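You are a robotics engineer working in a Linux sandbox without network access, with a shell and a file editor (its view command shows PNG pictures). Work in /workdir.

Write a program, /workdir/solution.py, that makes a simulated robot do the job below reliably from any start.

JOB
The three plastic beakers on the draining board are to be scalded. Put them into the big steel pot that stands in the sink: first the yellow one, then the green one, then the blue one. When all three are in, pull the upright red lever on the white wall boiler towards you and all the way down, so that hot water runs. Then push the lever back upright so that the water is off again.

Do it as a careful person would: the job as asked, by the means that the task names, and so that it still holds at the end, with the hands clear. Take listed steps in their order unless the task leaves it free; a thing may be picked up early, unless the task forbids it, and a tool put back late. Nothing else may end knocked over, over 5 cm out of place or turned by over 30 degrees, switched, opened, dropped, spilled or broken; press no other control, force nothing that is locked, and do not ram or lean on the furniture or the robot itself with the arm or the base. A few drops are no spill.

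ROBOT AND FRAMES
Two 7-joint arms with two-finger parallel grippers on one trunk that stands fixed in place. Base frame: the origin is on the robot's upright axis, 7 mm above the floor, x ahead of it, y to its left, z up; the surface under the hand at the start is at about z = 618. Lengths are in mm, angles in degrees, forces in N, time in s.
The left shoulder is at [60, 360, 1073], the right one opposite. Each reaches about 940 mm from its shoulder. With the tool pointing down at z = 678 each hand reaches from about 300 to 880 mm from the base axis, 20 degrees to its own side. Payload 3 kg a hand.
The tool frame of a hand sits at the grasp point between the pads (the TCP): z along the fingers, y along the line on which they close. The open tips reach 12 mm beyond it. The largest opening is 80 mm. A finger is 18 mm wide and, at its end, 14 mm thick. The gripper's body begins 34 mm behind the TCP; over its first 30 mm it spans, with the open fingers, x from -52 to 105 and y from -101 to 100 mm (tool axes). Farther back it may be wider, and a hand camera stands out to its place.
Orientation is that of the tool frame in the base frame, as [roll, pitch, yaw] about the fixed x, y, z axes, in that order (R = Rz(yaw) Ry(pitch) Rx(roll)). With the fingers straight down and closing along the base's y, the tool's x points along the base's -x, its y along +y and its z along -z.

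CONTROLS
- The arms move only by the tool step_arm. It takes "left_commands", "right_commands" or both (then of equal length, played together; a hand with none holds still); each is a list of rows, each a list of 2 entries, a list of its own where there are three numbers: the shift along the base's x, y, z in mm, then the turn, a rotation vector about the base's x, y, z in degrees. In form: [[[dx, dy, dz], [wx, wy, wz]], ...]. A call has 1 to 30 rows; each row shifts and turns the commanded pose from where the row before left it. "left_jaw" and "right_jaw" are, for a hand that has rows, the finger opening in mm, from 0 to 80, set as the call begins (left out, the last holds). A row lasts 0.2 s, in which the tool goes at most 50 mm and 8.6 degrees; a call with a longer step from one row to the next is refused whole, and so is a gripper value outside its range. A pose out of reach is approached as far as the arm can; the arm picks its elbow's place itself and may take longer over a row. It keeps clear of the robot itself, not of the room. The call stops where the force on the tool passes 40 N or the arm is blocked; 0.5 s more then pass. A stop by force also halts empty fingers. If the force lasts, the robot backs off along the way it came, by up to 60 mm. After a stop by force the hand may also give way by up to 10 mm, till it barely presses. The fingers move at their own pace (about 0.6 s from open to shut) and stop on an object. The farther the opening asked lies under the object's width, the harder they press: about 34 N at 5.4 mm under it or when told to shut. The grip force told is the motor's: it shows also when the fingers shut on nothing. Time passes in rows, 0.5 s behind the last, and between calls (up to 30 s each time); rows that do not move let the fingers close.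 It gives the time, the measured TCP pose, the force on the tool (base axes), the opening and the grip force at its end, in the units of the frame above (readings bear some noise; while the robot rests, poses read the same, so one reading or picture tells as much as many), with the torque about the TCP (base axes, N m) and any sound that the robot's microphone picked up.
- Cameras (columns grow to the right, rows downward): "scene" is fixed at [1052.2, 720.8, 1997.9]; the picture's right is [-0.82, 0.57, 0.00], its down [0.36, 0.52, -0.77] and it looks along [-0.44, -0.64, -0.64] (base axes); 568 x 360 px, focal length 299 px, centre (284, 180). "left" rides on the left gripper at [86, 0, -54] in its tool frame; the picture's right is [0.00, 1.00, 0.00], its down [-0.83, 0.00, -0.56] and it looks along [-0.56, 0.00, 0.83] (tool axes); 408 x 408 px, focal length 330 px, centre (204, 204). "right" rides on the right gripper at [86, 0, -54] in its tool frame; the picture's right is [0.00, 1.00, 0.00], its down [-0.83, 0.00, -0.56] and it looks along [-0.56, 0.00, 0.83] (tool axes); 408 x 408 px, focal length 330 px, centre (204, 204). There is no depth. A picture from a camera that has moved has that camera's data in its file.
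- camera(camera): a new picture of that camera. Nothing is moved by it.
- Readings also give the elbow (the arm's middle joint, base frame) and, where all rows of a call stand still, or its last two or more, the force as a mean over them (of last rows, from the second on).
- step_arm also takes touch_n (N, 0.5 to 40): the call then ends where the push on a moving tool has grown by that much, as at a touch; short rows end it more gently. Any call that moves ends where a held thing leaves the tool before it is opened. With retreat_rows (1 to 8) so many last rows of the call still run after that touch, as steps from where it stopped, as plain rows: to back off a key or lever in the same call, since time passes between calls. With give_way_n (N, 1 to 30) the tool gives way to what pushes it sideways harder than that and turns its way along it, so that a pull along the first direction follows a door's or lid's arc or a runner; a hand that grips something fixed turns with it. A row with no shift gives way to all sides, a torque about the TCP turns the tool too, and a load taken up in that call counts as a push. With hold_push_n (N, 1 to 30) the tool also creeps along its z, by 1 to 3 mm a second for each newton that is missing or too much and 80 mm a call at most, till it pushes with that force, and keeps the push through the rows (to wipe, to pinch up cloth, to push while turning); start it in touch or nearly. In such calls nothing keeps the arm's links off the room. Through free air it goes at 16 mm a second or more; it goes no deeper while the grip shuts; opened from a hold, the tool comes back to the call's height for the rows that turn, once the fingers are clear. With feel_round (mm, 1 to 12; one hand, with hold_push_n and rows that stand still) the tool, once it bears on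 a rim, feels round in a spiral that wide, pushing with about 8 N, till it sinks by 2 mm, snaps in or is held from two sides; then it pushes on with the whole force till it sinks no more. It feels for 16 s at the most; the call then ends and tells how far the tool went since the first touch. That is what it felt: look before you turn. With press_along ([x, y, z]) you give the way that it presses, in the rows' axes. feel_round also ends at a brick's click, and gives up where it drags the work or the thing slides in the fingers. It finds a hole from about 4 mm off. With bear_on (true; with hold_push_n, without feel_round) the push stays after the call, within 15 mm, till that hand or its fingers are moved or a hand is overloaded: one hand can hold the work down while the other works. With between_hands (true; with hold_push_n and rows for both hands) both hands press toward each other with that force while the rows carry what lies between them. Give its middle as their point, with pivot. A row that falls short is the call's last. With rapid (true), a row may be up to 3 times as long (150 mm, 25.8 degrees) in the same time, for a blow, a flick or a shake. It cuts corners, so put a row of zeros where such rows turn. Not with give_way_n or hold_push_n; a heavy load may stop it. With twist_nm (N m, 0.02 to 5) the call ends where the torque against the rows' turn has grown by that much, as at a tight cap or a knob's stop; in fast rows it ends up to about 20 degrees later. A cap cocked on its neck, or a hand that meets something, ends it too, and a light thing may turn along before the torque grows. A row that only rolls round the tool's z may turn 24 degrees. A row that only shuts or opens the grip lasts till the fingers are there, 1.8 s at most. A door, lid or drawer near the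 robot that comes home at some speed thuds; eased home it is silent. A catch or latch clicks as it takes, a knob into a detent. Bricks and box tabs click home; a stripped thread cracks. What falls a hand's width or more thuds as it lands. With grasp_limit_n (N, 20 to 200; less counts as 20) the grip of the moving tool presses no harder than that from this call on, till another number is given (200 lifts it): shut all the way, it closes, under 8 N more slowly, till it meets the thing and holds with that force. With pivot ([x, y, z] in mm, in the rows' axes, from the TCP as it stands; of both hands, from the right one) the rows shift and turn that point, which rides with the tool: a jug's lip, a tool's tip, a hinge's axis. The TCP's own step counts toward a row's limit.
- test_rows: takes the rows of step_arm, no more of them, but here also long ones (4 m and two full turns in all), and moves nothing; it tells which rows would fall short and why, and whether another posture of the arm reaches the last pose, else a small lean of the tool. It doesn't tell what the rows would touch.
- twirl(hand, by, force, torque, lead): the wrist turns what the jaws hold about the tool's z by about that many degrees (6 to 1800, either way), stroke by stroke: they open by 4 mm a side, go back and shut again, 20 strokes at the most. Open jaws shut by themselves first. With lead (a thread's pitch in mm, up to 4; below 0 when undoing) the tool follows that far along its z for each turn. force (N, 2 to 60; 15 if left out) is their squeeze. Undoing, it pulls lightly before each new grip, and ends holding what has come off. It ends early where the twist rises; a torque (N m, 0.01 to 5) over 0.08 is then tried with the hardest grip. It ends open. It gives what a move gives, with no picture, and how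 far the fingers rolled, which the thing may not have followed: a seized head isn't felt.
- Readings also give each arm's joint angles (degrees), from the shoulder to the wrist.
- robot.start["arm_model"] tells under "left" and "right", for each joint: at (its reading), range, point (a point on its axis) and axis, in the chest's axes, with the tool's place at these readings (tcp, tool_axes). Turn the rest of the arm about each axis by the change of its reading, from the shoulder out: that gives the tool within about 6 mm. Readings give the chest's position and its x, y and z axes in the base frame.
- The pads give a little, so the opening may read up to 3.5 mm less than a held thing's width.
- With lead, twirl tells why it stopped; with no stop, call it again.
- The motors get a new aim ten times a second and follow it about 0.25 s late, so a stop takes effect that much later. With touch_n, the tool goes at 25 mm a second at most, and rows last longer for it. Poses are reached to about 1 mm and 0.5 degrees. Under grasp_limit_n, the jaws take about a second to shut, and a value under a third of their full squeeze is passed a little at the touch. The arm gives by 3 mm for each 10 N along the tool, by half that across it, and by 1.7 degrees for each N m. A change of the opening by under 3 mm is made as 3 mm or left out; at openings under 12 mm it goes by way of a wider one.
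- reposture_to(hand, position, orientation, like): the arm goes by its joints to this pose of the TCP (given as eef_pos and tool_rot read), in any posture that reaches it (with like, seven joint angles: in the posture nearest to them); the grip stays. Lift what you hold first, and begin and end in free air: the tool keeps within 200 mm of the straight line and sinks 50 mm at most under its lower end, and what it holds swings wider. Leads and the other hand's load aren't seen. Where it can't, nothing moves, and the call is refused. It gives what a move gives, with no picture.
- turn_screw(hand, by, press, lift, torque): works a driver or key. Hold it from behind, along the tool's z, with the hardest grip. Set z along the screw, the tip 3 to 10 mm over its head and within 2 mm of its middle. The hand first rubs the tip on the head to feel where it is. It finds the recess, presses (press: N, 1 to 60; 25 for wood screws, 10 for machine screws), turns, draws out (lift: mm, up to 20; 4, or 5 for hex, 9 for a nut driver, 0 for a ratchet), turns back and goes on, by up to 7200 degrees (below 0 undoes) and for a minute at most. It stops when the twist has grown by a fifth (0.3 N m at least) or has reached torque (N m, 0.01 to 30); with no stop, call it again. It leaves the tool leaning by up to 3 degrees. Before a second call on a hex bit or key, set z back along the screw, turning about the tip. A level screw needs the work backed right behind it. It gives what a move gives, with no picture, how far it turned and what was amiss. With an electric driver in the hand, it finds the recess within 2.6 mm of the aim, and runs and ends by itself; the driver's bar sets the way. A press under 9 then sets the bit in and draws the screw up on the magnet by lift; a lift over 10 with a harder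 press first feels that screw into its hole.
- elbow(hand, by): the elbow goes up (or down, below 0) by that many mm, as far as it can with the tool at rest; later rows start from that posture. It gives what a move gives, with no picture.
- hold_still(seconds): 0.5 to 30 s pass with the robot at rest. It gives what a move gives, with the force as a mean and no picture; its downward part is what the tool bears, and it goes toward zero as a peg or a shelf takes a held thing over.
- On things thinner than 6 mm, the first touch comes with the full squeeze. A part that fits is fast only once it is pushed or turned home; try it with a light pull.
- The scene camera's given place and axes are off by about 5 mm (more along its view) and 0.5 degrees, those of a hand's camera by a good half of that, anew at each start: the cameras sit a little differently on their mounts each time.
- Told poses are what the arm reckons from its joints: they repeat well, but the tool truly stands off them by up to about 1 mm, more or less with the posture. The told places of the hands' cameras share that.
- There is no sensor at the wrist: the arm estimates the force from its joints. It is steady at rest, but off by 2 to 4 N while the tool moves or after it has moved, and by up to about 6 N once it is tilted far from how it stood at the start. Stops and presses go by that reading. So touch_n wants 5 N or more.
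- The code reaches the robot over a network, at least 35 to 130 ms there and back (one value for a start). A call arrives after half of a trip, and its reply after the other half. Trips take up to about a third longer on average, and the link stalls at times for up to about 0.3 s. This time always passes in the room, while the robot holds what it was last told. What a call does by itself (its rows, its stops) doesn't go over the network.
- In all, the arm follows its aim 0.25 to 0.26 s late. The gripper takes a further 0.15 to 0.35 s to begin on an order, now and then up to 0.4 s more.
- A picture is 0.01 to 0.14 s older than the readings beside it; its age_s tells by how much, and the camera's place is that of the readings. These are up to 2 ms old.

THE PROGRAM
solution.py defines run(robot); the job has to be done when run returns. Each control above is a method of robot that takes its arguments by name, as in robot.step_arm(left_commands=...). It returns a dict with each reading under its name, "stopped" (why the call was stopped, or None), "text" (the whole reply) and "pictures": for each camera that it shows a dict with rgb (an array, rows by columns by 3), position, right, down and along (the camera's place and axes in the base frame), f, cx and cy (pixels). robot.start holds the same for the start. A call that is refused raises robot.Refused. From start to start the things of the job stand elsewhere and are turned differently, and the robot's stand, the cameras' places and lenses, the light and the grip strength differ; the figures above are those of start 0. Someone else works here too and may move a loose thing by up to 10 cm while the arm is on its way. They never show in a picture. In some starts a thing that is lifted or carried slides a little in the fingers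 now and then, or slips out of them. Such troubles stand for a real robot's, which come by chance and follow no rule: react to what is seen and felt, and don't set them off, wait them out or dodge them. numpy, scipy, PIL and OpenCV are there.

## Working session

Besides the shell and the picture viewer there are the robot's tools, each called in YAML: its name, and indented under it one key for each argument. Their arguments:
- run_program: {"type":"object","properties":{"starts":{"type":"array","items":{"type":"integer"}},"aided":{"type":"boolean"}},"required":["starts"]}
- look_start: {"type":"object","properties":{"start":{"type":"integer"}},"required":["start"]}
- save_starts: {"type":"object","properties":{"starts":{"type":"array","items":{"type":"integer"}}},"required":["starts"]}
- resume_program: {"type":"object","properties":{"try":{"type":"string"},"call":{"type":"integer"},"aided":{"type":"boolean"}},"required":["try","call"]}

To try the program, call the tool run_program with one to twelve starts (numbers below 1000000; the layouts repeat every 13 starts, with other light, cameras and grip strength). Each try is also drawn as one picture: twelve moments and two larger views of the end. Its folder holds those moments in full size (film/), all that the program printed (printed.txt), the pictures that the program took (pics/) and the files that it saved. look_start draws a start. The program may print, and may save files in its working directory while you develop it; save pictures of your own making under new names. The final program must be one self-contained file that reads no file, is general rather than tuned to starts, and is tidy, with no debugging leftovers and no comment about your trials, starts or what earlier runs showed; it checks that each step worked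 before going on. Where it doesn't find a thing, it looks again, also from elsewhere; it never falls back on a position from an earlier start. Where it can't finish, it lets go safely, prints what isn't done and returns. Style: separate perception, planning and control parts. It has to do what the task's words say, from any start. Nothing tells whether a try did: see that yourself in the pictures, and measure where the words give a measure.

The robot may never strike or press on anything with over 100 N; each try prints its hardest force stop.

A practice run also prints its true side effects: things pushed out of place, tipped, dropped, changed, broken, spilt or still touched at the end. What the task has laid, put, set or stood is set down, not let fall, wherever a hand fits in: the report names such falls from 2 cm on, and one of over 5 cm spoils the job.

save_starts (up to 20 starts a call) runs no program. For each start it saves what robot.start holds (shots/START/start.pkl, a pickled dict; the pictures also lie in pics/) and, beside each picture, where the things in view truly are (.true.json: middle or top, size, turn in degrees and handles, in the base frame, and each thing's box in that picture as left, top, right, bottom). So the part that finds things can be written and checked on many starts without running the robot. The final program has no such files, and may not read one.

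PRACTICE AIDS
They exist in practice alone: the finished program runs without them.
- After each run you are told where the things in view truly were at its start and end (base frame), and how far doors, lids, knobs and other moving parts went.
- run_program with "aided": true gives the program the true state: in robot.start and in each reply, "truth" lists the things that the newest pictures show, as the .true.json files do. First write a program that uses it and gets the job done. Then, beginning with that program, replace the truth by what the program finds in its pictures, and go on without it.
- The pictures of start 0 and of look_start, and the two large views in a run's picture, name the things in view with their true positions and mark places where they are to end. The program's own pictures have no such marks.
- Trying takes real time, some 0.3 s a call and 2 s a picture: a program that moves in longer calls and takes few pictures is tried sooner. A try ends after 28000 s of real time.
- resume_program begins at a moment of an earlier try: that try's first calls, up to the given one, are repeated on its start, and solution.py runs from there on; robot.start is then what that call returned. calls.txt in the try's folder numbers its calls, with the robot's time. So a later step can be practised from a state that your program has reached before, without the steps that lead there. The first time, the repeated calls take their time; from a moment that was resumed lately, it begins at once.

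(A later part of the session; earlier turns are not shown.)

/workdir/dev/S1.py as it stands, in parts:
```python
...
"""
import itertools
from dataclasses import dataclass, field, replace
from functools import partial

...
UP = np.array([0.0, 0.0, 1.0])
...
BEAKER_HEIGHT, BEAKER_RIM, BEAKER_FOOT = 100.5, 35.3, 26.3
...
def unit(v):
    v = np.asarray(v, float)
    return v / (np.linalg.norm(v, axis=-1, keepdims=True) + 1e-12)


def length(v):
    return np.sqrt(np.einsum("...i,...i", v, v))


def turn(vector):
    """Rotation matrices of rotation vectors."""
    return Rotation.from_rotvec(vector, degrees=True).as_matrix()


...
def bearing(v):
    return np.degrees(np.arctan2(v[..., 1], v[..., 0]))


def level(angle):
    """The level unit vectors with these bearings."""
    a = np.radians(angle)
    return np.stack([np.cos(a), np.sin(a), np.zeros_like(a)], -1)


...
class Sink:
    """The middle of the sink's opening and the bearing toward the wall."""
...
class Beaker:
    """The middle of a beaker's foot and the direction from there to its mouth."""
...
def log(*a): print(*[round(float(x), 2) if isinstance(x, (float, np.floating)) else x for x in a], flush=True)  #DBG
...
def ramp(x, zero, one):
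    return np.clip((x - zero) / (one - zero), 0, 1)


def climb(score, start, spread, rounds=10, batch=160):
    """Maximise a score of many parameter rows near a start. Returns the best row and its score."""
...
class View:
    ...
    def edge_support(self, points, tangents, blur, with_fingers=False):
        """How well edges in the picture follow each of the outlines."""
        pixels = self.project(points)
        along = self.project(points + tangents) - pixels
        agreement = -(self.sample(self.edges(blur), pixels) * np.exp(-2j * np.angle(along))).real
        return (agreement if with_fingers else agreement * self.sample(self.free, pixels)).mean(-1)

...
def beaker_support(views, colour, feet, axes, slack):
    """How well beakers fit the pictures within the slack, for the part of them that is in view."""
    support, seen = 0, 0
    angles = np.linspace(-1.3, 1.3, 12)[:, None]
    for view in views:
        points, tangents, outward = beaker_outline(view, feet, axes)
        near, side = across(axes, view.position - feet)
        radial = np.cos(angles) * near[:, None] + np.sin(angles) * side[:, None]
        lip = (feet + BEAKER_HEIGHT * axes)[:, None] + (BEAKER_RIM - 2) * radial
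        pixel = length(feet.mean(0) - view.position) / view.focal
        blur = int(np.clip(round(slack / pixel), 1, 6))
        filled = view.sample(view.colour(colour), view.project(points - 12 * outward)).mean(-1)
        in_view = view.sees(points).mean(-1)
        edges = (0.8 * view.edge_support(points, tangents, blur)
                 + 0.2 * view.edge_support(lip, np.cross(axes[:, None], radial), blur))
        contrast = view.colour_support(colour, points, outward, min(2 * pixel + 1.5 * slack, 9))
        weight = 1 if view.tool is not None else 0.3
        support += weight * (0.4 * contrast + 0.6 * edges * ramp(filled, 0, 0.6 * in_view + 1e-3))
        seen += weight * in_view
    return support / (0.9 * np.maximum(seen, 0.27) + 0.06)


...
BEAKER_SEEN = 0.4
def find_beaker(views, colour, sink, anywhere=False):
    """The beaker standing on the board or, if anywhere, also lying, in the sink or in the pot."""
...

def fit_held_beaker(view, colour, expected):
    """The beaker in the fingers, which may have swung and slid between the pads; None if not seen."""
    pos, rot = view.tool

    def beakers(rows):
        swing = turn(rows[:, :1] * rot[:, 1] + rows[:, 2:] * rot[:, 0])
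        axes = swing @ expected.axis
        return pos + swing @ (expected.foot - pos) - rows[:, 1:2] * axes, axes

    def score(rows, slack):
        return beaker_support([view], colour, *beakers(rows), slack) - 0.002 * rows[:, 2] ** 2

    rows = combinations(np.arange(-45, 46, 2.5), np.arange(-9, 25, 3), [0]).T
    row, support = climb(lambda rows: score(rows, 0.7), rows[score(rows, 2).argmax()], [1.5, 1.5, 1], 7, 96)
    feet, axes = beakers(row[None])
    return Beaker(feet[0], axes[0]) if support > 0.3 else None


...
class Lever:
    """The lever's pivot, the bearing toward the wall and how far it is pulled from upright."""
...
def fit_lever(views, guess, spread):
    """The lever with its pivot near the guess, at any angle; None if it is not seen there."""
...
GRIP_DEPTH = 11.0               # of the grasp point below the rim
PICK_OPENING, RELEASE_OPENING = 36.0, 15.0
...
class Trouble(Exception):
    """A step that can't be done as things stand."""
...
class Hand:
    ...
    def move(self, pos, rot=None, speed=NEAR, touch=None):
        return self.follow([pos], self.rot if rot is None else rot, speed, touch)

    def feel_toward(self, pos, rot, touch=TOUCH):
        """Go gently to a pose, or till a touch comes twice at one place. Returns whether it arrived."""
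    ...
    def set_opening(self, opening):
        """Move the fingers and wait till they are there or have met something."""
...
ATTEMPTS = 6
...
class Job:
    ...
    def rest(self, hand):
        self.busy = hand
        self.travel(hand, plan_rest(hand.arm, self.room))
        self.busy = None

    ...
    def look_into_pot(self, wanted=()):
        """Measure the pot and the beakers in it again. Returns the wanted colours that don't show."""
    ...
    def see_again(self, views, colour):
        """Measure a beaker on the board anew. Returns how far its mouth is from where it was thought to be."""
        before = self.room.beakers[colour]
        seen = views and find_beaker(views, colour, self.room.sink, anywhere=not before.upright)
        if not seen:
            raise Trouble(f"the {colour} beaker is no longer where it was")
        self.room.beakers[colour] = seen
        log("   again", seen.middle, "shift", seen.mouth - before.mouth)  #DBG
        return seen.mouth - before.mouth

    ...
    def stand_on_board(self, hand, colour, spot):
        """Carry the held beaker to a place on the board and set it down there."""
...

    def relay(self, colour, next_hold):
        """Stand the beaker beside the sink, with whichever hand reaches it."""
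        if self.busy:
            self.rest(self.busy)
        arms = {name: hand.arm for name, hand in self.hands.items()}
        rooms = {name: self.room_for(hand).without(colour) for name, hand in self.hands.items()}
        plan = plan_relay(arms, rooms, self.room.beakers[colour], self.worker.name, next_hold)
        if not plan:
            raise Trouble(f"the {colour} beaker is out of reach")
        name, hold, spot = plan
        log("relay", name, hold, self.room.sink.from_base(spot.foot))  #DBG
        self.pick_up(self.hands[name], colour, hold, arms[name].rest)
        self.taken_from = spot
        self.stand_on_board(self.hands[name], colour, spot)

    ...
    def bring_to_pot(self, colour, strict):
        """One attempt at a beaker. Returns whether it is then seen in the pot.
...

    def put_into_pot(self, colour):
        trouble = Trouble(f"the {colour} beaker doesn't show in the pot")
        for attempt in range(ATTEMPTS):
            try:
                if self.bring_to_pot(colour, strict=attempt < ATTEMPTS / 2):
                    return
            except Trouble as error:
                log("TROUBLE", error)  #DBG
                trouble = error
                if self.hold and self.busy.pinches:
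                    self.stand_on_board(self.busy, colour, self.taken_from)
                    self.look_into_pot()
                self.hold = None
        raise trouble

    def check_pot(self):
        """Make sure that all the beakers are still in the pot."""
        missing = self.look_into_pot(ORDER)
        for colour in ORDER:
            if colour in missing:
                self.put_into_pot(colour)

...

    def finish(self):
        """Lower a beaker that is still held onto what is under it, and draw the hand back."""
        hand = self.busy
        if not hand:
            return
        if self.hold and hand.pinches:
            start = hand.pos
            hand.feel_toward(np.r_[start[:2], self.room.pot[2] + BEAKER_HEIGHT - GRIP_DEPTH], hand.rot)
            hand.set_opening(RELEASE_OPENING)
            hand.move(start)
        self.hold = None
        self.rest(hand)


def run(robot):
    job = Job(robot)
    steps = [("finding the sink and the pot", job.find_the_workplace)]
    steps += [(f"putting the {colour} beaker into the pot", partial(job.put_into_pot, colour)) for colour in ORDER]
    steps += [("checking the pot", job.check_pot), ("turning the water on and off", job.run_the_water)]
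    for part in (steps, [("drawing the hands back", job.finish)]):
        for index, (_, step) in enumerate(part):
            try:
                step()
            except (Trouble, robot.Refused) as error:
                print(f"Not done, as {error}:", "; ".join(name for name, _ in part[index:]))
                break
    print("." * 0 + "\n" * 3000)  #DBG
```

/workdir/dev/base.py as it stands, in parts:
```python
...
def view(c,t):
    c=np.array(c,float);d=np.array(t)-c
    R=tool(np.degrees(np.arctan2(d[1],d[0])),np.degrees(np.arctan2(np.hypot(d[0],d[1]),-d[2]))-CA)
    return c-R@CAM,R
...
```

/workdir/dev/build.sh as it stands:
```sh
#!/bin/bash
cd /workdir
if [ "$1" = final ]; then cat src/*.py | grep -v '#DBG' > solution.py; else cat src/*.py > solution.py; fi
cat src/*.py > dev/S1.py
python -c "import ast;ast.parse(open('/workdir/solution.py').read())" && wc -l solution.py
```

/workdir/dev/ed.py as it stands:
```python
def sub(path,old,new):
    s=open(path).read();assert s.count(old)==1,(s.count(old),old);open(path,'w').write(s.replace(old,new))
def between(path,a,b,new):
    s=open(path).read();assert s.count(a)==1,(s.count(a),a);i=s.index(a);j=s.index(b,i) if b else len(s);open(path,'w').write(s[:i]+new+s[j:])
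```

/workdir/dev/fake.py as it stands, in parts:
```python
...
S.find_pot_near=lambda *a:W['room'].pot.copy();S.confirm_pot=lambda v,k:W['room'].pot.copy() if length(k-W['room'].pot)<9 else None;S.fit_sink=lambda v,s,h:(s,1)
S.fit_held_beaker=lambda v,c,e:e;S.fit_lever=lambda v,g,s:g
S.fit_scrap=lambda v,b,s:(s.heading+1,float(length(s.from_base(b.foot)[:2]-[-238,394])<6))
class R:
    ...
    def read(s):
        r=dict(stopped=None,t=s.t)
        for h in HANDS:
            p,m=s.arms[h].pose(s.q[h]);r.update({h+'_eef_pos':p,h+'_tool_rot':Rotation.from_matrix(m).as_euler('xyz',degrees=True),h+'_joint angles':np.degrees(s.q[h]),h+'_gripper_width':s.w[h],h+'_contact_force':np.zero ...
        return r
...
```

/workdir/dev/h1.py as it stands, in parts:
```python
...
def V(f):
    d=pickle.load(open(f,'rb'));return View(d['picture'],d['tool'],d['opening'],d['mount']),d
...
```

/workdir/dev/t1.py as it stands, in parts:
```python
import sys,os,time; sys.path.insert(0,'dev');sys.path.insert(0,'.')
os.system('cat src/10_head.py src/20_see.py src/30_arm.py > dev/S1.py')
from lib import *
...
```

```bash
cd /workdir && grep -v '^$' runs/036_start1/printed.txt | cut -c1-220; for s in 2 3 4; do echo == $s; grep -E 'INJECT|TROUBLE|found|relay|Not' runs/036_start$s/printed.txt | cut -c1-160; done
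```

```text
first right [ 809.5 -183.1  636.2] Sink(origin=array([ 833.4, -255.4,  896.7]), heading=4.223494544598026) {'yellow': array([596.5,  -7.6, 896.7]), 'green': array([566.6, 122.4, 896.7]), 'blue': array([622.8, 558.1, 896.
   elbow [ -9.2 -36.3  -6.8 118.2  -4.1  97.8   4.8] want [-20.  -35.9  -0.  118.2  -0.   97.6  -0. ] got [-20.2 -35.8   0.2 118.1   0.   97.6  -0.1] [0.4 0.  0.3]
   elbow [ -8.6 -36.1  -7.1 118.2  -4.4  97.8   5.1] want [-20.  -35.7   0.  118.2  -0.1  97.5   0. ] got [-19.4 -35.8  -0.3 118.2  -0.4  97.5   0.3] [0.  0.3 0.1]
   elbow [-4.4 12.6 28.7 98.3 -9.2 67.9 43.6] want [21.7 11.2 -0.1 98.5 -2.6 67.4 39.4] got [22.3 11.1 -0.8 98.5 -2.2 67.3 39.1] [0.4 0.1 0. ]
   pot [ 806.6 -185.3  640. ]
survey [ 806.6 -185.3  640. ] Sink(origin=array([ 835.4, -258.1,  900.5]), heading=4.802030669970217)
found yellow [594.3  -4.2 950.7] True
plan 0.5 [ 4.3 52.  42.7  0.1 -0.4 -3.  -1.  12.1]
   again [594.4  -5.7 950.7] shift [ 0.1 -1.4  0. ]
   paper 44.18 0.09
   elbow [ 16.6  19.1  13.2  98.1   9.2  59.4 -55.5] want [ 28.2  18.7   0.1  97.9  14.1  60.1 -58.5] got [ 26.5  18.7   2.   97.9  13.5  60.  -58.2] [ 0.2 -0.2  0.2]
   again [596.2  -7.2 950.7] shift [ 1.8 -1.5  0. ]
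   lifted right 2.9 [-0.2  2.1 -0.8] [ 26.2  19.3   2.8  97.6  13.1  59.6 -57.2]
INJECT drop at [ 678.1  -48.9 1042.9]
TROUBLE the arm was stopped on its way
found yellow [671.   36.  931.3] False
plan 0.5 [ 4.3 52.  42.7  0.1 -0.4 -3.  -1.  12.1]
   elbow [ 11.9 -39.1 -19.4 117.7 -12.2  99.5  14.4] want [-20.  -35.8  -0.  118.1   0.1  97.6  -0.1] got [-20.4 -35.7   0.2 118.1   0.3  97.6  -0.2] [ 0.3 -0.4  0. ]
relay left Beaker(foot=array([-67.1, -24.1,  67.1]), axis=array([ 0.7, -0.1, -0.7])) [-165.  321.    0.]
   elbow [   5.4   52.9   10.9   57.5   34.5   84.  -152.1] want [  11.3   52.7    0.1   56.7   42.5   86.6 -154.6] got [  10.    52.6    2.4   57.    40.9   85.9 -154. ] [0.1 0.  0.3]
   again [669.2  62.6 931.3] shift [ 9.8 -4.4  0. ]
TROUBLE the yellow beaker is out of reach
found yellow [671.5  37.6 931.3] False
plan 0.5 [ 4.3 52.  42.7  0.1 -0.4 -3.  -1.  12.1]
   elbow [ 18.4 -40.7 -23.  117.6 -15.1 100.4  17.8] want [-20.  -35.8  -0.  118.2  -0.   97.6  -0. ] got [-20.1 -35.7   0.1 118.1   0.   97.7  -0.2] [ 0.2 -0.2  0.4]
relay left Beaker(foot=array([-67.1, -24.1,  67.1]), axis=array([ 0.7, -0.1, -0.7])) [-165.  321.    0.]
   elbow [   6.4   62.1   13.4   40.9   26.8   93.4 -140.2] want [  11.6   61.8    0.1   40.1   37.8   95.7 -142.8] got [   9.5   61.8    5.5   40.5   33.5   94.6 -141.8] [-0.1 -0.5  0. ]
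   again [716.3  74.3 931.3] shift [-34.8 -23.7   0. ]
   elbow [ 77.5  38.7 -45.4  96.6 -21.6  63.1  63.5] want [ 41.1  30.3  -0.1  94.2 -47.2  74.2  77.1] got [ 41.2  30.2  -0.2  94.4 -47.4  74.1  77.1] [0.  0.1 0.5]
   again [694.   68.2 931.3] shift [49. 62.  0.]
   elbow [ -11.2   51.5   31.5   67.    18.9   73.1 -136.3] want [   7.9   47.7    0.1   65.4   42.4   79.8 -145.4] got [   6.5   47.6    2.4   65.6   41.    79.2 -144.8] [-0.1  0.1  0.3]
   again [731.4 120.  931.3] shift [-26.  -25.5   0. ]
   stop: stopped in row 16 (left hand): the force on the tool passed its limit  [647.4  61.8 991.9] [-1.3 -0.1  1.1] 80.0
TROUBLE the arm was stopped on its way
found yellow [711.6  69.3 931.3] False
plan 0.5 [ 4.3 52.  42.7  0.1 -0.4 -3.  -1.  12.1]
   elbow [ 27.7 -43.5 -27.8 117.  -19.  102.4  22.7] want [-20.1 -35.7  -0.  118.    0.1  97.7  -0. ] got [-20.4 -35.7   0.3 118.1   0.   97.5   0.1] [0.5 0.1 0.2]
relay left Beaker(foot=array([-67.1,  24.1,  67.1]), axis=array([ 0.7,  0.1, -0.7])) [-165.  321.    0.]
   again [742.6 124.8 931.3] shift [-11.1 -34.8   0. ]
   stop: stopped in row 26 (left hand): the force on the tool passed its limit  [710.   35.9 988.1] [-0.9 -0.5  0. ] 80.0
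TROUBLE the arm was stopped on its way
found yellow [721.5  69.9 931.3] False
plan 0.5 [ 4.3 52.  42.7  0.1 -0.4 -3.  -1.  12.1]
   elbow [  6.  -37.9 -16.4 117.9  -9.6  98.8  11.5] want [-20.3 -35.6  -0.  118.1   0.4  97.6  -0.3] got [-20.3 -35.5   0.  118.1   0.3  97.7  -0.4] [ 0.  -0.3  0. ]
relay left Beaker(foot=array([-67.1, -24.1,  67.1]), axis=array([ 0.7, -0.1, -0.7])) [-165.  321.    0.]
   again [756.6 131.2 931.3] shift [-10.2 -28.    0. ]
   elbow [ 56.8  62.8 -44.4  50.8  -3.   96.3  70.1] want [ 36.5  55.9  -0.1  49.2 -37.2 101.9  82.2] got [ 36.7  55.9  -0.5  49.2 -36.9 102.   82.3] [-0.3  0.1  0.1]
   again [787.5  72.4 931.3] shift [63.1 35.   0. ]
   elbow [ -19.6   59.    45.6   65.1    3.4   58.4 -109.2] want [   6.5   50.4    0.1   62.7   44.8   66.8 -125.1] got [   5.4   50.4    2.    62.6   43.2   66.4 -124.5] [ 0.3 -0.1  0.4]
TROUBLE the yellow beaker is no longer where it was
   elbow [ 38.6  17.3 -20.3  85.8   6.3  74.2  -3.7] want [21.5 16.4 -0.  85.8  0.  74.  -0.1] got [21.3 16.3  0.2 85.9 -0.1 73.9 -0.1] [-0.2  0.4  0. ]
found yellow [786.6  70.5 931.3] False
plan 0.5 [ 4.3 52.  42.7  0.1 -0.4 -3.  -1.  12.1]
   elbow [  2.4 -37.3 -13.9 118.1  -8.3  98.3  10.2] want [-19.9 -35.8  -0.  118.3   0.1  97.5   0.2] got [-19.5 -35.8  -0.3 118.3  -0.1  97.5   0.4] [-0.7  0.3  0.1]
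relay left Beaker(foot=array([-67.1,  24.1,  67.1]), axis=array([ 0.7,  0.1, -0.7])) [-165.  321.    0.]
   again [797.4 137.2 931.3] shift [  0.1 -32.6   0. ]
   again [818.9  69.8 931.3] shift [24.7 32.6  0. ]
   again [811.8 148.1 931.3] shift [ -8.3 -21.8   0. ]
TROUBLE the yellow beaker is out of reach
Not done, as the yellow beaker is out of reach: putting the yellow beaker into the pot; putting the green beaker into the pot; putting the blue beaker into the pot; checking the pot; turning the water on and off
== 2
found yellow [ 662.7 -108.   942.3] True
INJECT drop at [ 897.7 -289.   936.4]
TROUBLE the arm was stopped on its way
found green [631.5  15.6 942.3] True
INJECT pot belief
TROUBLE the pot is no longer where it was
found green [633.2  15.7 942.3] True
found blue [578.9 432.9 942.3] True
relay left Beaker(foot=array([-0. , 24.3, 91.7]), axis=array([ 0. ,  0.1, -1. ])) [-235.  331.    0.]
== 3
found yellow [572.9 189.3 952.8] True
INJECT belief
found green [561.8 314.4 952.8] True
relay left Beaker(foot=array([-0. , 24.3, 91.7]), axis=array([ 0. ,  0.1, -1. ])) [-235.  331.    0.]
INJECT drop at [ 567.9  226.9 1046.4]
TROUBLE the arm was stopped on its way
found green [564.2 287.  952.8] True
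found blue [666.4 749.1 952.8] True
relay left Beaker(foot=array([ -0. , -24.3,  91.7]), axis=array([ 0. , -0.1, -1. ])) [-235.  331.    0.]
== 4
found yellow [ 582.4 -130.1  938.9] True
INJECT drop at [ 725.1 -304.  1024.8]
TROUBLE the arm was stopped on its way
found green [565.4  -3.7 938.9] True
found blue [659.  416.  938.9] True
relay left Beaker(foot=array([ -0. , -24.3,  91.7]), axis=array([ 0. , -0.1, -1. ])) [-235.  331.    0.]
INJECT drop at [ 598.6  181.  1034.1]
TROUBLE the arm was stopped on its way
found blue [607.2 212.4 938.9] True
```

View /workdir/runs/036_start1/film.png

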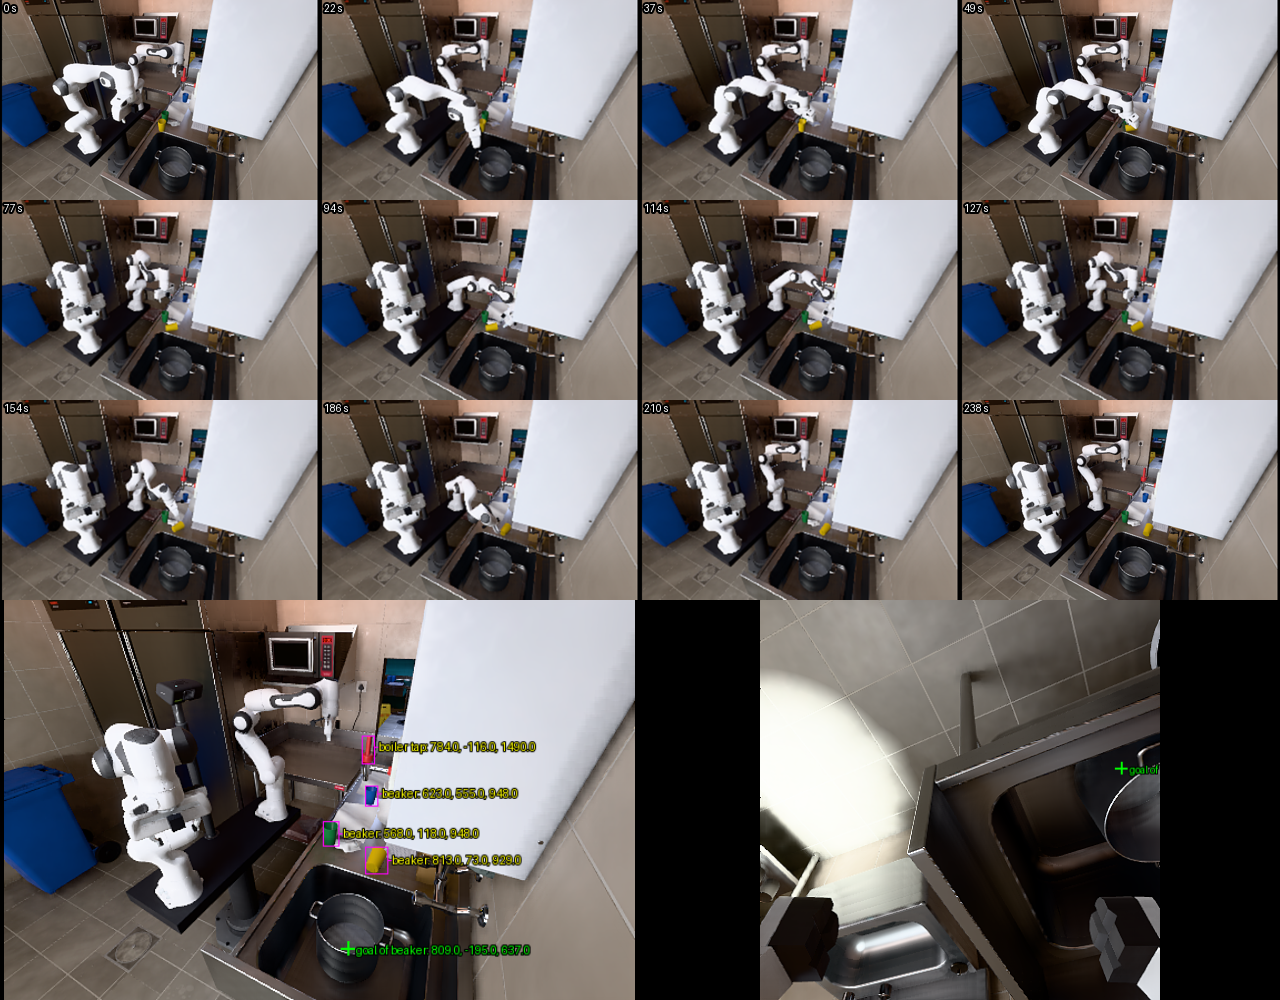

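```bash
cd /workdir/runs/036_start1 && ls; cat /workdir/dev/vm.py; python /workdir/dev/vm.py 4 0.9 v06.pkl v07.pkl v08.pkl v09.pkl v10.pkl v11.pkl v12.pkl v13.pkl v14.pkl v15.pkl v16.pkl v17.pkl; cat calls.txt | cut -c1-150 | sed -n 15,40p
```

```text
calls.txt
film
film.png
pics
printed.txt
solution.py
v01.pkl
v02.pkl
v03.pkl
v04.pkl
v05.pkl
v06.pkl
v07.pkl
v08.pkl
v09.pkl
v10.pkl
v11.pkl
v12.pkl
v13.pkl
v14.pkl
v15.pkl
v16.pkl
v17.pkl
v18.pkl
v19.pkl
v20.pkl
v21.pkl
import sys,pickle,numpy as np
from PIL import Image,ImageDraw
def montage(ims,labels,cols,scale,out='/tmp/m.png'):
    o=[]
    for a,l in zip(ims,labels):
        im=Image.fromarray(np.asarray(a).astype(np.uint8)).convert('RGB')
        if im.size==(408,408): im=im.rotate(180)
        im=im.resize((int(im.width*scale),int(im.height*scale)),Image.LANCZOS);ImageDraw.Draw(im).text((2,im.height-12),l,fill=(255,0,255));o.append(im)
    w=max(i.width for i in o);h=max(i.height for i in o);M=Image.new('RGB',(w*cols,h*((len(o)+cols-1)//cols)))
    for i,im in enumerate(o):M.paste(im,(i%cols*w,i//cols*h))
    M.save(out)
if __name__=='__main__':
    fs=sys.argv[3:];montage([pickle.load(open(f,'rb'))['picture']['rgb'] for f in fs],[f[5:-4] for f in fs],int(sys.argv[1]),float(sys.argv[2]))
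15 35.2 s reposture_to
16 35.4 s camera
17 37.1 s step_arm
18 38.0 s step_arm
19 41.2 s step_arm
20 42.7 s step_arm
21 43.8 s step_arm
22 45.4 s step_arm
23 47.5 s step_arm
24 49.0 s step_arm
25 49.1 s camera
26 51.0 s step_arm
27 53.1 s step_arm
28 53.3 s camera
29 59.8 s step_arm
30 61.5 s reposture_to
31 69.8 s step_arm
32 71.0 s reposture_to
33 71.1 s camera
34 76.8 s step_arm
35 76.9 s camera
36 83.7 s step_arm
37 85.7 s reposture_to
38 93.9 s step_arm
39 95.2 s reposture_to
40 95.3 s camera
```

View /tmp/m.png

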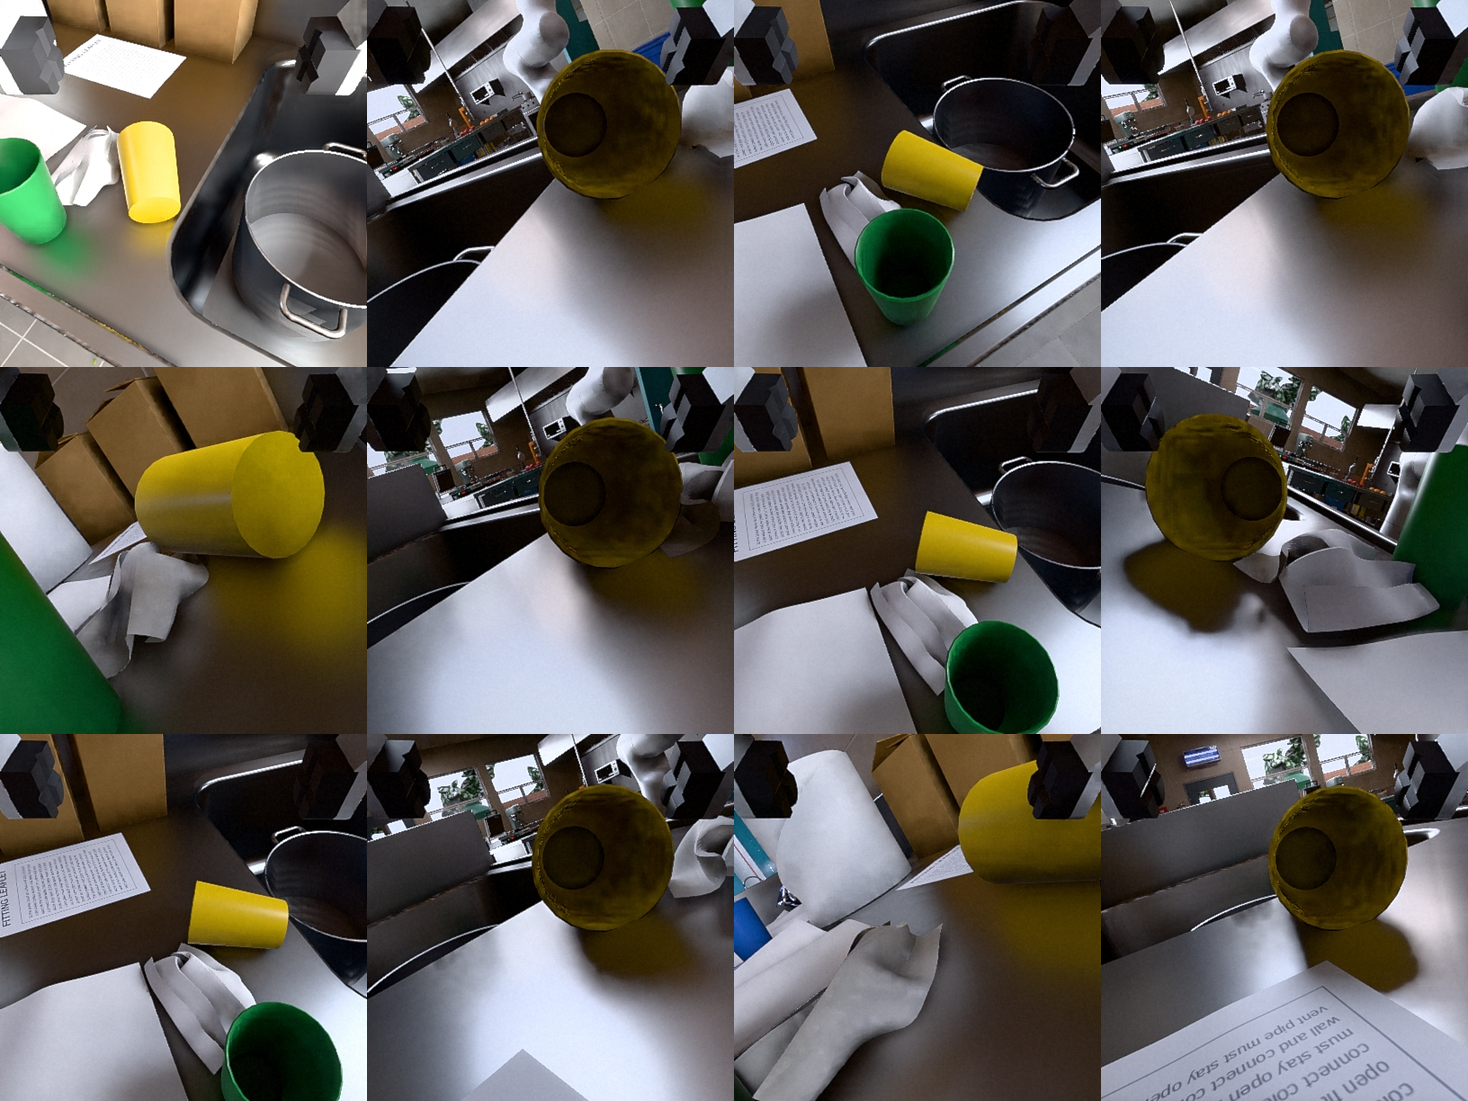

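```bash
cd /workdir && python - <<'E'
import sys;sys.path.insert(0,'dev')
from ed import *
sub('src/20_see.py','''        lip = (feet + BEAKER_HEIGHT * axes)[:, None] + (BEAKER_RIM - 2) * radial
''','''        lip = (feet + BEAKER_HEIGHT * axes)[:, None] + (BEAKER_RIM - 2) * radial
        floor = (feet + 4 * axes)[:, None] - (BEAKER_FOOT - 2.5) * radial
        floor_shows = ramp((unit(view.position - feet) * axes).sum(-1), 0.93, 0.97)
''')
sub('src/20_see.py','''        edges = (0.8 * view.edge_support(points, tangents, blur)
                 + 0.2 * view.edge_support(lip, np.cross(axes[:, None], radial), blur))
''','''        around = np.cross(axes[:, None], radial)
        edges = (0.8 * view.edge_support(points, tangents, blur) + 0.2 * view.edge_support(lip, around, blur)
                 + 0.2 * floor_shows * view.edge_support(floor, around, blur))
''')
sub('src/20_see.py','''def fit_held_beaker(''','''def confirm_beaker(views, colour, known):
    """A lying beaker very near its known place, seen from its mouth; None if it is not there."""
    def beakers(rows):
        axes = turn(rows[:, 3:] * UP) @ known.axis
        return known.mouth + rows[:, :3] - BEAKER_HEIGHT * axes, axes

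    def score(rows, slack):
        return beaker_support(views, colour, *beakers(rows), slack) - 0.0003 * rows[:, 3] ** 2

    row = climb(lambda rows: score(rows, 2.5), np.zeros(4), [7, 7, 3, 3], 5)[0]
    row, support = climb(lambda rows: score(rows, 0.7), row, [1.5, 1.5, 1.5, 3], 6)
    feet, axes = beakers(row[None])
    return Beaker(feet[0], axes[0]) if support > BEAKER_SEEN and length(row[:3]) < 20 else None


def fit_held_beaker(''')
sub('src/60_job.py','''        seen = views and find_beaker(views, colour, self.room.sink, anywhere=not before.upright)
''','''        seen = views and (find_beaker(views, colour, self.room.sink) if before.upright
                          else confirm_beaker(views, colour, before))
''')
E
dev/build.sh; cd dev; cat > l1.py <<'E'
from h1 import *
import S1 as S
sink=Sink(np.array([835.4,-258.1,900.5]),4.8);r='/workdir/runs/036_start1/'
for a,b in ((6,7),(8,9),(12,13),(14,15)):
    k=find_beaker([V(r+f'v{a:02d}.pkl')[0]],'yellow',sink,True);v=V(r+f'v{b:02d}.pkl')[0]
    c=confirm_beaker([v],'yellow',k);print(k.mouth,bearing(k.axis),c and (c.mouth-k.mouth,bearing(c.axis),beaker_support([v],'yellow',c.foot[None],c.axis[None],.7)*100))
E
python l1.py
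```

```text
1861 solution.py
[709.4  68.  935.8] 39.7214984803221 (array([ 0.6,  0. , -3.5]), 39.6371375169988, array([82.7]))
[709.6  70.1 935.8] 40.48894001684374 (array([-0.3, -2.6, -4.5]), 40.064478411962824, array([82.8]))
[736.8 112.5 935.8] 59.66371122106153 (array([ 0.5, -3.3, -4.1]), 60.08974857795049, array([81.3]))
[743.9 114.7 935.8] 63.414007006454824 (array([ 0.4, -3.5, -4.2]), 62.62411633639784, array([80.7]))
```

```bash
cd /workdir/dev && sed -i 's/^S.fit_held_beaker=/S.confirm_beaker=lambda v,c,k:copy.deepcopy(W["room"].beakers.get(c));S.fit_held_beaker=/' fake.py && python mk_fault.py 1:y0,g0,b0 5:y0,g0,b0 6:y10,g10,b10 8:y15,g20,b20
```

```text
(no output)
```

run_program:
  starts: [1,5,6,8]

```text
start 1: the program ran to its end; ended at 465 s after 223 calls; force stops 0; side effects: none; picture: runs/037_start1/film.png
truly, at the start (base frame, mm): beaker middle [596.0, -5.0, 948.0], turned 4.0 degrees; stock pot top [809.0, -195.0, 637.0], turned 4.0 degrees; beaker middle [568.0, 118.0, 948.0], turned 4.0 degrees; beaker middle [623.0, 555.0, 948.0], turned -179.0 degrees; boiler tap middle [784.0, -116.0, 1490.0], turned to 0.0 degrees (shut 0.0, open 60.0); wiper paper roll middle [807.0, 465.0, 1001.0], turned 4.0 degrees; torn paper towel middle [605.0, 336.0, 905.0], its own corners [[510.0, 173.0, 906.0], [720.0, 185.0, 900.0], [699.0, 497.0, 926.0], [491.0, 488.0, 900.0]], 100% lying open
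truly, at the end (base frame, mm): beaker middle [753.0, -191.0, 687.0], turned 6.0 degrees; stock pot top [809.0, -195.0, 637.0], turned 4.0 degrees; beaker middle [825.0, -229.0, 689.0], turned -20.0 degrees; beaker middle [816.0, -131.0, 685.0], turned 74.0 degrees; boiler tap middle [784.0, -116.0, 1490.0], turned to 0.0 degrees (shut 0.0, open 60.0)
truly, parts that move: boiler tap turns from 0 (shut) to 60 (open) degrees: 0 at the start, 0 to 60 on the way, 0 at the end; pot sink hot tap turns from 0 (shut) to 120 (open) degrees: 0 at the start, 0 to 0 on the way, 0 at the end; pot sink mixer spout turns from -80 (shut) to 80 (open) degrees: -18 at the start, -18 to -18 on the way, -18 at the end; pot sink cold tap turns from 0 (shut) to 120 (open) degrees: 0 at the start, 0 to 0 on the way, 0 at the end; carton flap turns from 0 (shut) to 170 (open) degrees: 4 at the start, 4 to 4 on the way, 4 at the end; carton flap turns from 0 (shut) to 170 (open) degrees: 4 at the start, 4 to 4 on the way, 4 at the end; carton flap turns from 0 (shut) to 170 (open) degrees: 12 at the start, 12 to 12 on the way, 12 at the end; boiler power key slides from 0 (shut) to 2 (open) mm: -0 at the start, -0 to -0 on the way, -0 at the end

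start 5: the program ran to its end; ended at 504 s after 261 calls; force stops 0; side effects: none; picture: runs/037_start5/film.png
truly, at the start (base frame, mm): beaker middle [620.0, -210.0, 948.0], turned -3.0 degrees; stock pot top [808.0, -425.0, 637.0], turned -3.0 degrees; beaker middle [608.0, -84.0, 948.0], turned -4.0 degrees; beaker middle [712.0, 333.0, 948.0], turned 169.0 degrees; boiler tap middle [793.0, -343.0, 1490.0], turned to 0.0 degrees (shut 0.0, open 60.0); pot sink mixer spout middle [982.0, -381.0, 1272.0], turned to -18.0 degrees (shut -80.0, open 80.0)
truly, at the end (base frame, mm): beaker middle [808.0, -486.0, 690.0], turned 94.0 degrees; beaker middle [844.0, -400.0, 687.0], turned -167.0 degrees; beaker middle [746.0, -414.0, 687.0], turned 65.0 degrees; boiler tap middle [793.0, -343.0, 1490.0], turned to 0.0 degrees (shut 0.0, open 60.0)
truly, parts that move: boiler tap turns from 0 (shut) to 60 (open) degrees: 0 at the start, 0 to 60 on the way, 0 at the end; pot sink mixer spout turns from -80 (shut) to 80 (open) degrees: -18 at the start, -18 to -18 on the way, -18 at the end; pot sink hot tap turns from 0 (shut) to 120 (open) degrees: 0 at the start, 0 to 0 on the way, 0 at the end; pot sink cold tap turns from 0 (shut) to 120 (open) degrees: 0 at the start, 0 to 0 on the way, 0 at the end; carton flap turns from 0 (shut) to 170 (open) degrees: 4 at the start, 4 to 28 on the way, 4 at the end; carton flap turns from 0 (shut) to 170 (open) degrees: 4 at the start, 4 to 4 on the way, 4 at the end; carton flap turns from 0 (shut) to 170 (open) degrees: 12 at the start, 12 to 12 on the way, 12 at the end; carton flap turns from 0 (shut) to 170 (open) degrees: 16 at the start, 16 to 16 on the way, 16 at the end

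start 6: the program ran to its end; ended at 535 s after 269 calls; force stops 0; side effects: none; picture: runs/037_start6/film.png
truly, at the start (base frame, mm): beaker middle [571.0, 71.0, 951.0], turned 0.0 degrees; stock pot top [770.0, -132.0, 640.0], turned 0.0 degrees; beaker middle [550.0, 196.0, 951.0], turned 0.0 degrees; beaker middle [645.0, 621.0, 951.0], turned -2.0 degrees; boiler tap middle [751.0, -52.0, 1493.0], turned to 0.0 degrees (shut 0.0, open 60.0); torn paper towel middle [602.0, 411.0, 908.0], its own corners [[497.0, 254.0, 909.0], [707.0, 252.0, 902.0], [706.0, 565.0, 929.0], [498.0, 570.0, 903.0]], 100% lying open; wiper paper roll middle [812.0, 526.0, 1003.0], turned 0.0 degrees; paper scrap middle [641.0, 198.0, 913.0], its own corners [[710.0, 178.0, 916.0], [702.0, 223.0, 920.0], [576.0, 208.0, 912.0], [599.0, 181.0, 901.0]], 48% lying open
truly, at the end (base frame, mm): beaker middle [710.0, -156.0, 691.0], turned 43.0 degrees; beaker middle [759.0, -77.0, 688.0], turned 158.0 degrees; beaker middle [797.0, -168.0, 692.0], turned -86.0 degrees; boiler tap middle [751.0, -52.0, 1493.0], turned to 0.0 degrees (shut 0.0, open 60.0)
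truly, parts that move: boiler tap turns from 0 (shut) to 60 (open) degrees: 0 at the start, 0 to 60 on the way, 0 at the end; pot sink mixer spout turns from -80 (shut) to 80 (open) degrees: -18 at the start, -18 to -18 on the way, -18 at the end; pot sink hot tap turns from 0 (shut) to 120 (open) degrees: 0 at the start, 0 to 0 on the way, 0 at the end; pot sink cold tap turns from 0 (shut) to 120 (open) degrees: 0 at the start, 0 to 0 on the way, 0 at the end; carton flap turns from 0 (shut) to 170 (open) degrees: 4 at the start, 4 to 4 on the way, 4 at the end; carton flap turns from 0 (shut) to 170 (open) degrees: 12 at the start, 12 to 12 on the way, 12 at the end; carton flap turns from 0 (shut) to 170 (open) degrees: 4 at the start, 4 to 28 on the way, 4 at the end; carton flap turns from 0 (shut) to 170 (open) degrees: 16 at the start, 16 to 16 on the way, 16 at the end

start 8: the program ran to its end; ended at 371 s after 188 calls; force stops 0; side effects: juice beaker was dropped, not set down; beaker was let fall 32 cm into its place; picture: runs/037_start8/film.png
truly, at the start (base frame, mm): beaker middle [283.0, -548.0, 945.0], turned -40.0 degrees; stock pot top [303.0, -832.0, 634.0], turned -40.0 degrees; beaker middle [348.0, -440.0, 945.0], turned -40.0 degrees; beaker middle [679.0, -149.0, 945.0], turned -157.0 degrees; boiler tap middle [340.0, -758.0, 1487.0], turned to 0.0 degrees (shut 0.0, open 60.0); wiper paper roll middle [762.0, -358.0, 997.0], turned -40.0 degrees; torn paper towel middle [527.0, -309.0, 902.0], its own corners [[345.0, -361.0, 903.0], [503.0, -498.0, 896.0], [706.0, -259.0, 923.0], [550.0, -121.0, 897.0]], 100% lying open; carton flap middle [860.0, -554.0, 1076.0], turned to 10.0 degrees (shut 0.0,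 open 170.0); carton flap middle [899.0, -501.0, 1085.0], turned to 28.0 degrees (shut 0.0, open 170.0); carton flap middle [807.0, -625.0, 1079.0], turned to 6.0 degrees (shut 0.0, open 170.0); carton flap middle [764.0, -671.0, 1084.0], turned to 16.0 degrees (shut 0.0, open 170.0); paper scrap middle [419.0, -497.0, 907.0], its own corners [[458.0, -557.0, 910.0], [481.0, -517.0, 914.0], [375.0, -447.0, 906.0], [375.0, -483.0, 895.0]], 48% lying open
truly, at the end (base frame, mm): beaker middle [280.0, -666.0, 656.0], turned -93.0 degrees; stock pot top [303.0, -832.0, 634.0], turned -40.0 degrees; beaker middle [348.0, -440.0, 945.0], turned -40.0 degrees; boiler tap middle [340.0, -758.0, 1487.0], turned to 0.0 degrees (shut 0.0, open 60.0); paper scrap middle [419.0, -497.0, 907.0], its own corners [[458.0, -557.0, 910.0], [481.0, -517.0, 914.0], [375.0, -447.0, 906.0], [375.0, -483.0, 895.0]], 48% lying open; boiler power key middle [361.0, -859.0, 1457.0], slid to -0.0 (shut 0.0, open 2.0); pot sink mixer spout middle [469.0, -902.0, 1269.0], turned to -18.0 degrees (shut -80.0, open 80.0)
truly, parts that move: boiler tap turns from 0 (shut) to 60 (open) degrees: 0 at the start, 0 to 0 on the way, 0 at the end; carton flap turns from 0 (shut) to 170 (open) degrees: 10 at the start, 10 to 10 on the way, 10 at the end; carton flap turns from 0 (shut) to 170 (open) degrees: 28 at the start, 28 to 28 on the way, 28 at the end; carton flap turns from 0 (shut) to 170 (open) degrees: 6 at the start, 6 to 6 on the way, 6 at the end; carton flap turns from 0 (shut) to 170 (open) degrees: 16 at the start, 16 to 16 on the way, 16 at the end; boiler power key slides from 0 (shut) to 2 (open) mm: -0 at the start, -0 to -0 on the way, -0 at the end; pot sink mixer spout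 turns from -80 (shut) to 80 (open) degrees: -18 at the start, -18 to -18 on the way, -18 at the end; pot sink hot tap turns from 0 (shut) to 120 (open) degrees: 0 at the start, 0 to 0 on the way, 0 at the end
```

```bash
cd /workdir && for s in 1 5 6 8; do echo == $s; grep -E 'INJECT|TROUBLE|found|relay|Not|passed its|blocked' runs/037_start$s/printed.txt | cut -c1-160; done
```

```text
== 1
found yellow [594.   -4.1 950.8] True
INJECT drop at [ 652.8  -25.1 1042.3]
TROUBLE the arm was stopped on its way
found yellow [597.7  -9.6 950.8] True
found green [565.2 121.5 950.8] True
INJECT drop at [ 602.6  104.5 1043.7]
TROUBLE the arm was stopped on its way
found green [565.8 119.5 950.8] True
found blue [619.  555.7 950.8] True
relay left Beaker(foot=array([ -0. , -24.3,  91.7]), axis=array([ 0. , -0.1, -1. ])) [-235.  331.    0.]
INJECT drop at [ 559.7  521.5 1045.4]
TROUBLE the arm was stopped on its way
found blue [606.2 638.  931.4] False
relay left Beaker(foot=array([46.6, 24.2, 80.7]), axis=array([-0.5,  0.1, -0.9])) [-235.  331.    0.]
== 5
found yellow [ 618.3 -212.1  948.2] True
INJECT drop at [ 638.2 -237.9 1040.3]
TROUBLE the arm was stopped on its way
found yellow [ 566.2 -245.4  928.7] False
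relay left Beaker(foot=array([ -0. , -24.3,  91.7]), axis=array([ 0. , -0.1, -1. ])) [-165.  321.    0.]
found green [606.4 -86.6 948.2] True
INJECT drop at [ 624.1 -156.8 1041. ]
TROUBLE the arm was stopped on its way
found green [572.9 -41.2 928.7] False
relay right Beaker(foot=array([23.8, 24.3, 88.9]), axis=array([-0.3,  0.1, -1. ])) [-235.  331.    0.]
found blue [711.5 333.2 948.2] True
relay left Beaker(foot=array([ -0. , -24.3,  91.7]), axis=array([ 0. , -0.1, -1. ])) [-235.  331.    0.]
INJECT drop at [ 694.1  304.7 1042.9]
TROUBLE the arm was stopped on its way
found blue [729.4 402.4 928.7] False
relay left Beaker(foot=array([ 46.6, -24.2,  80.7]), axis=array([-0.5, -0.1, -0.9])) [-235.  331.    0.]
== 6
found yellow [571.4  71.  949.3] True
INJECT drop at [ 561.8   27.1 1063.2]
TROUBLE the arm was stopped on its way
found yellow [557.1  43.1 949.3] True
found green [550.8 195.6 949.3] True
INJECT drop at [ 640.6  109.  1040.5]
TROUBLE the arm was stopped on its way
found green [681.6 143.2 929.9] False
relay left Beaker(foot=array([-84.2, -23.9,  48.6]), axis=array([ 0.9, -0.1, -0.5])) [-235.  331.    0.]
found blue [645.8 621.3 949.3] True
relay left Beaker(foot=array([ -0. , -24.3,  91.7]), axis=array([ 0. , -0.1, -1. ])) [-235.  331.    0.]
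INJECT drop at [ 573.6  552.4 1043.7]
TROUBLE the arm was stopped on its way
found blue [613.5 562.8 949.3] True
relay left Beaker(foot=array([ -0. , -24.3,  91.7]), axis=array([ 0. , -0.1, -1. ])) [-235.  331.    0.]
== 8
found yellow [ 279.4 -547.2  947.7] True
INJECT drop at [ 266.3 -597.9 1049.8]
TROUBLE the arm was stopped on its way
TROUBLE the yellow beaker is not to be seen
TROUBLE the yellow beaker is not to be seen
TROUBLE the yellow beaker is not to be seen
TROUBLE the yellow beaker is not to be seen
TROUBLE the yellow beaker is not to be seen
Not done, as the yellow beaker is not to be seen: putting the yellow beaker into the pot; putting the green beaker into the pot; putting the blue beaker into th
```

```bash
cd /workdir && python - <<'E'
import sys;sys.path.insert(0,'dev')
from ed import *
between('src/60_job.py','    def put_into_pot(self, colour):','    def check_pot(','''    def put_into_pot(self, colour):
        trouble = Trouble(f"the {colour} beaker doesn't show in the pot")
        for attempt in range(ATTEMPTS):
            try:
                if self.bring_to_pot(colour, strict=attempt < ATTEMPTS / 2):
                    return
            except Trouble as error:
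                log("TROUBLE", error)  #DBG
                trouble = error
                self.put_back(colour)
        raise trouble

''')
sub('src/60_job.py','''    def relay(self, colour, next_hold):''','''    def put_back(self, colour):
        """Stand a beaker that is still in the fingers on the board again."""
        if self.hold and self.busy.pinches:
            with suppress(Trouble):
                self.stand_on_board(self.busy, colour, self.taken_from)
                self.look_into_pot()
        self.let_go()

    def let_go(self):
        """Lower a beaker that is still in the fingers onto what is under it."""
        hand = self.busy
        if self.hold and hand.pinches:
            start = hand.pos
            hand.feel_toward(np.r_[start[:2], self.room.pot[2] + BEAKER_HEIGHT - GRIP_DEPTH], hand.rot)
            hand.set_opening(RELEASE_OPENING)
            hand.move(start)
        self.hold = None

    def relay(self, colour, next_hold):''')
between('src/60_job.py','    def finish(self):','def run(robot):','''    def finish(self):
        self.let_go()
        if self.busy:
            self.rest(self.busy)


''')
sub('src/10_head.py','import itertools\n','import itertools\nfrom contextlib import suppress\n')
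E
dev/build.sh; cd dev; cat > v1.py <<'E'
from h1 import *
import S1 as S,time
rng=np.random.default_rng(0)
for r in sorted(glob.glob('/workdir/runs/035_*')):
    t=open(r+'/printed.txt').read()
    m=re.search(r'^lever Lever\(pivot=array\(\[(.*?)\]\), heading=(\S+),',t,re.M);p=np.array(m[1].split(','),float);h=float(m[2])
    vs=[V(f)[0] for f in sorted(glob.glob(r+'/v*.pkl'))[-4:-2]];o=[]
    for d,sp in ((20,10),(30,10),(40,10),(40,20),(50,20),(60,20)):
        g=Lever(p+d*level(rng.uniform(0,360)),h,0.);l=fit_lever(vs,g,sp);o.append(l and (round(length(l.pivot-p),1),round(l.angle)))
    print(o)
E
python v1.py
```

```text
1869 solution.py
[(0.1, 0), (0.0, 1), (0.2, 1), (0.1, 1), (0.1, 1), (0.2, 1)]
[(0.1, 1), (0.1, 1), (1.0, -1), (0.0, 1), (0.1, 1), (0.2, 1)]
[(0.2, 0), (0.1, 0), (0.4, 0), (0.2, 0), (0.2, 0), (0.2, 0)]
[(0.1, 1), (0.4, 1), (0.2, 1), (0.2, 1), (0.1, 1), (0.3, 1)]
[(0.3, 0), (0.4, 0), (0.1, 0), (0.0, 0), (0.1, 0), (0.2, 0)]
[(0.3, 1), (0.5, 0), (0.4, 1), (0.0, 1), (0.5, 0), (0.0, 1)]
[(0.1, 0), (0.3, 0), (0.5, 1), (0.0, 0), (0.1, 0), (0.0, 0)]
[(0.1, 1), (0.1, 0), (0.2, 0), (0.1, 1), (0.0, 1), (0.0, 1)]
```

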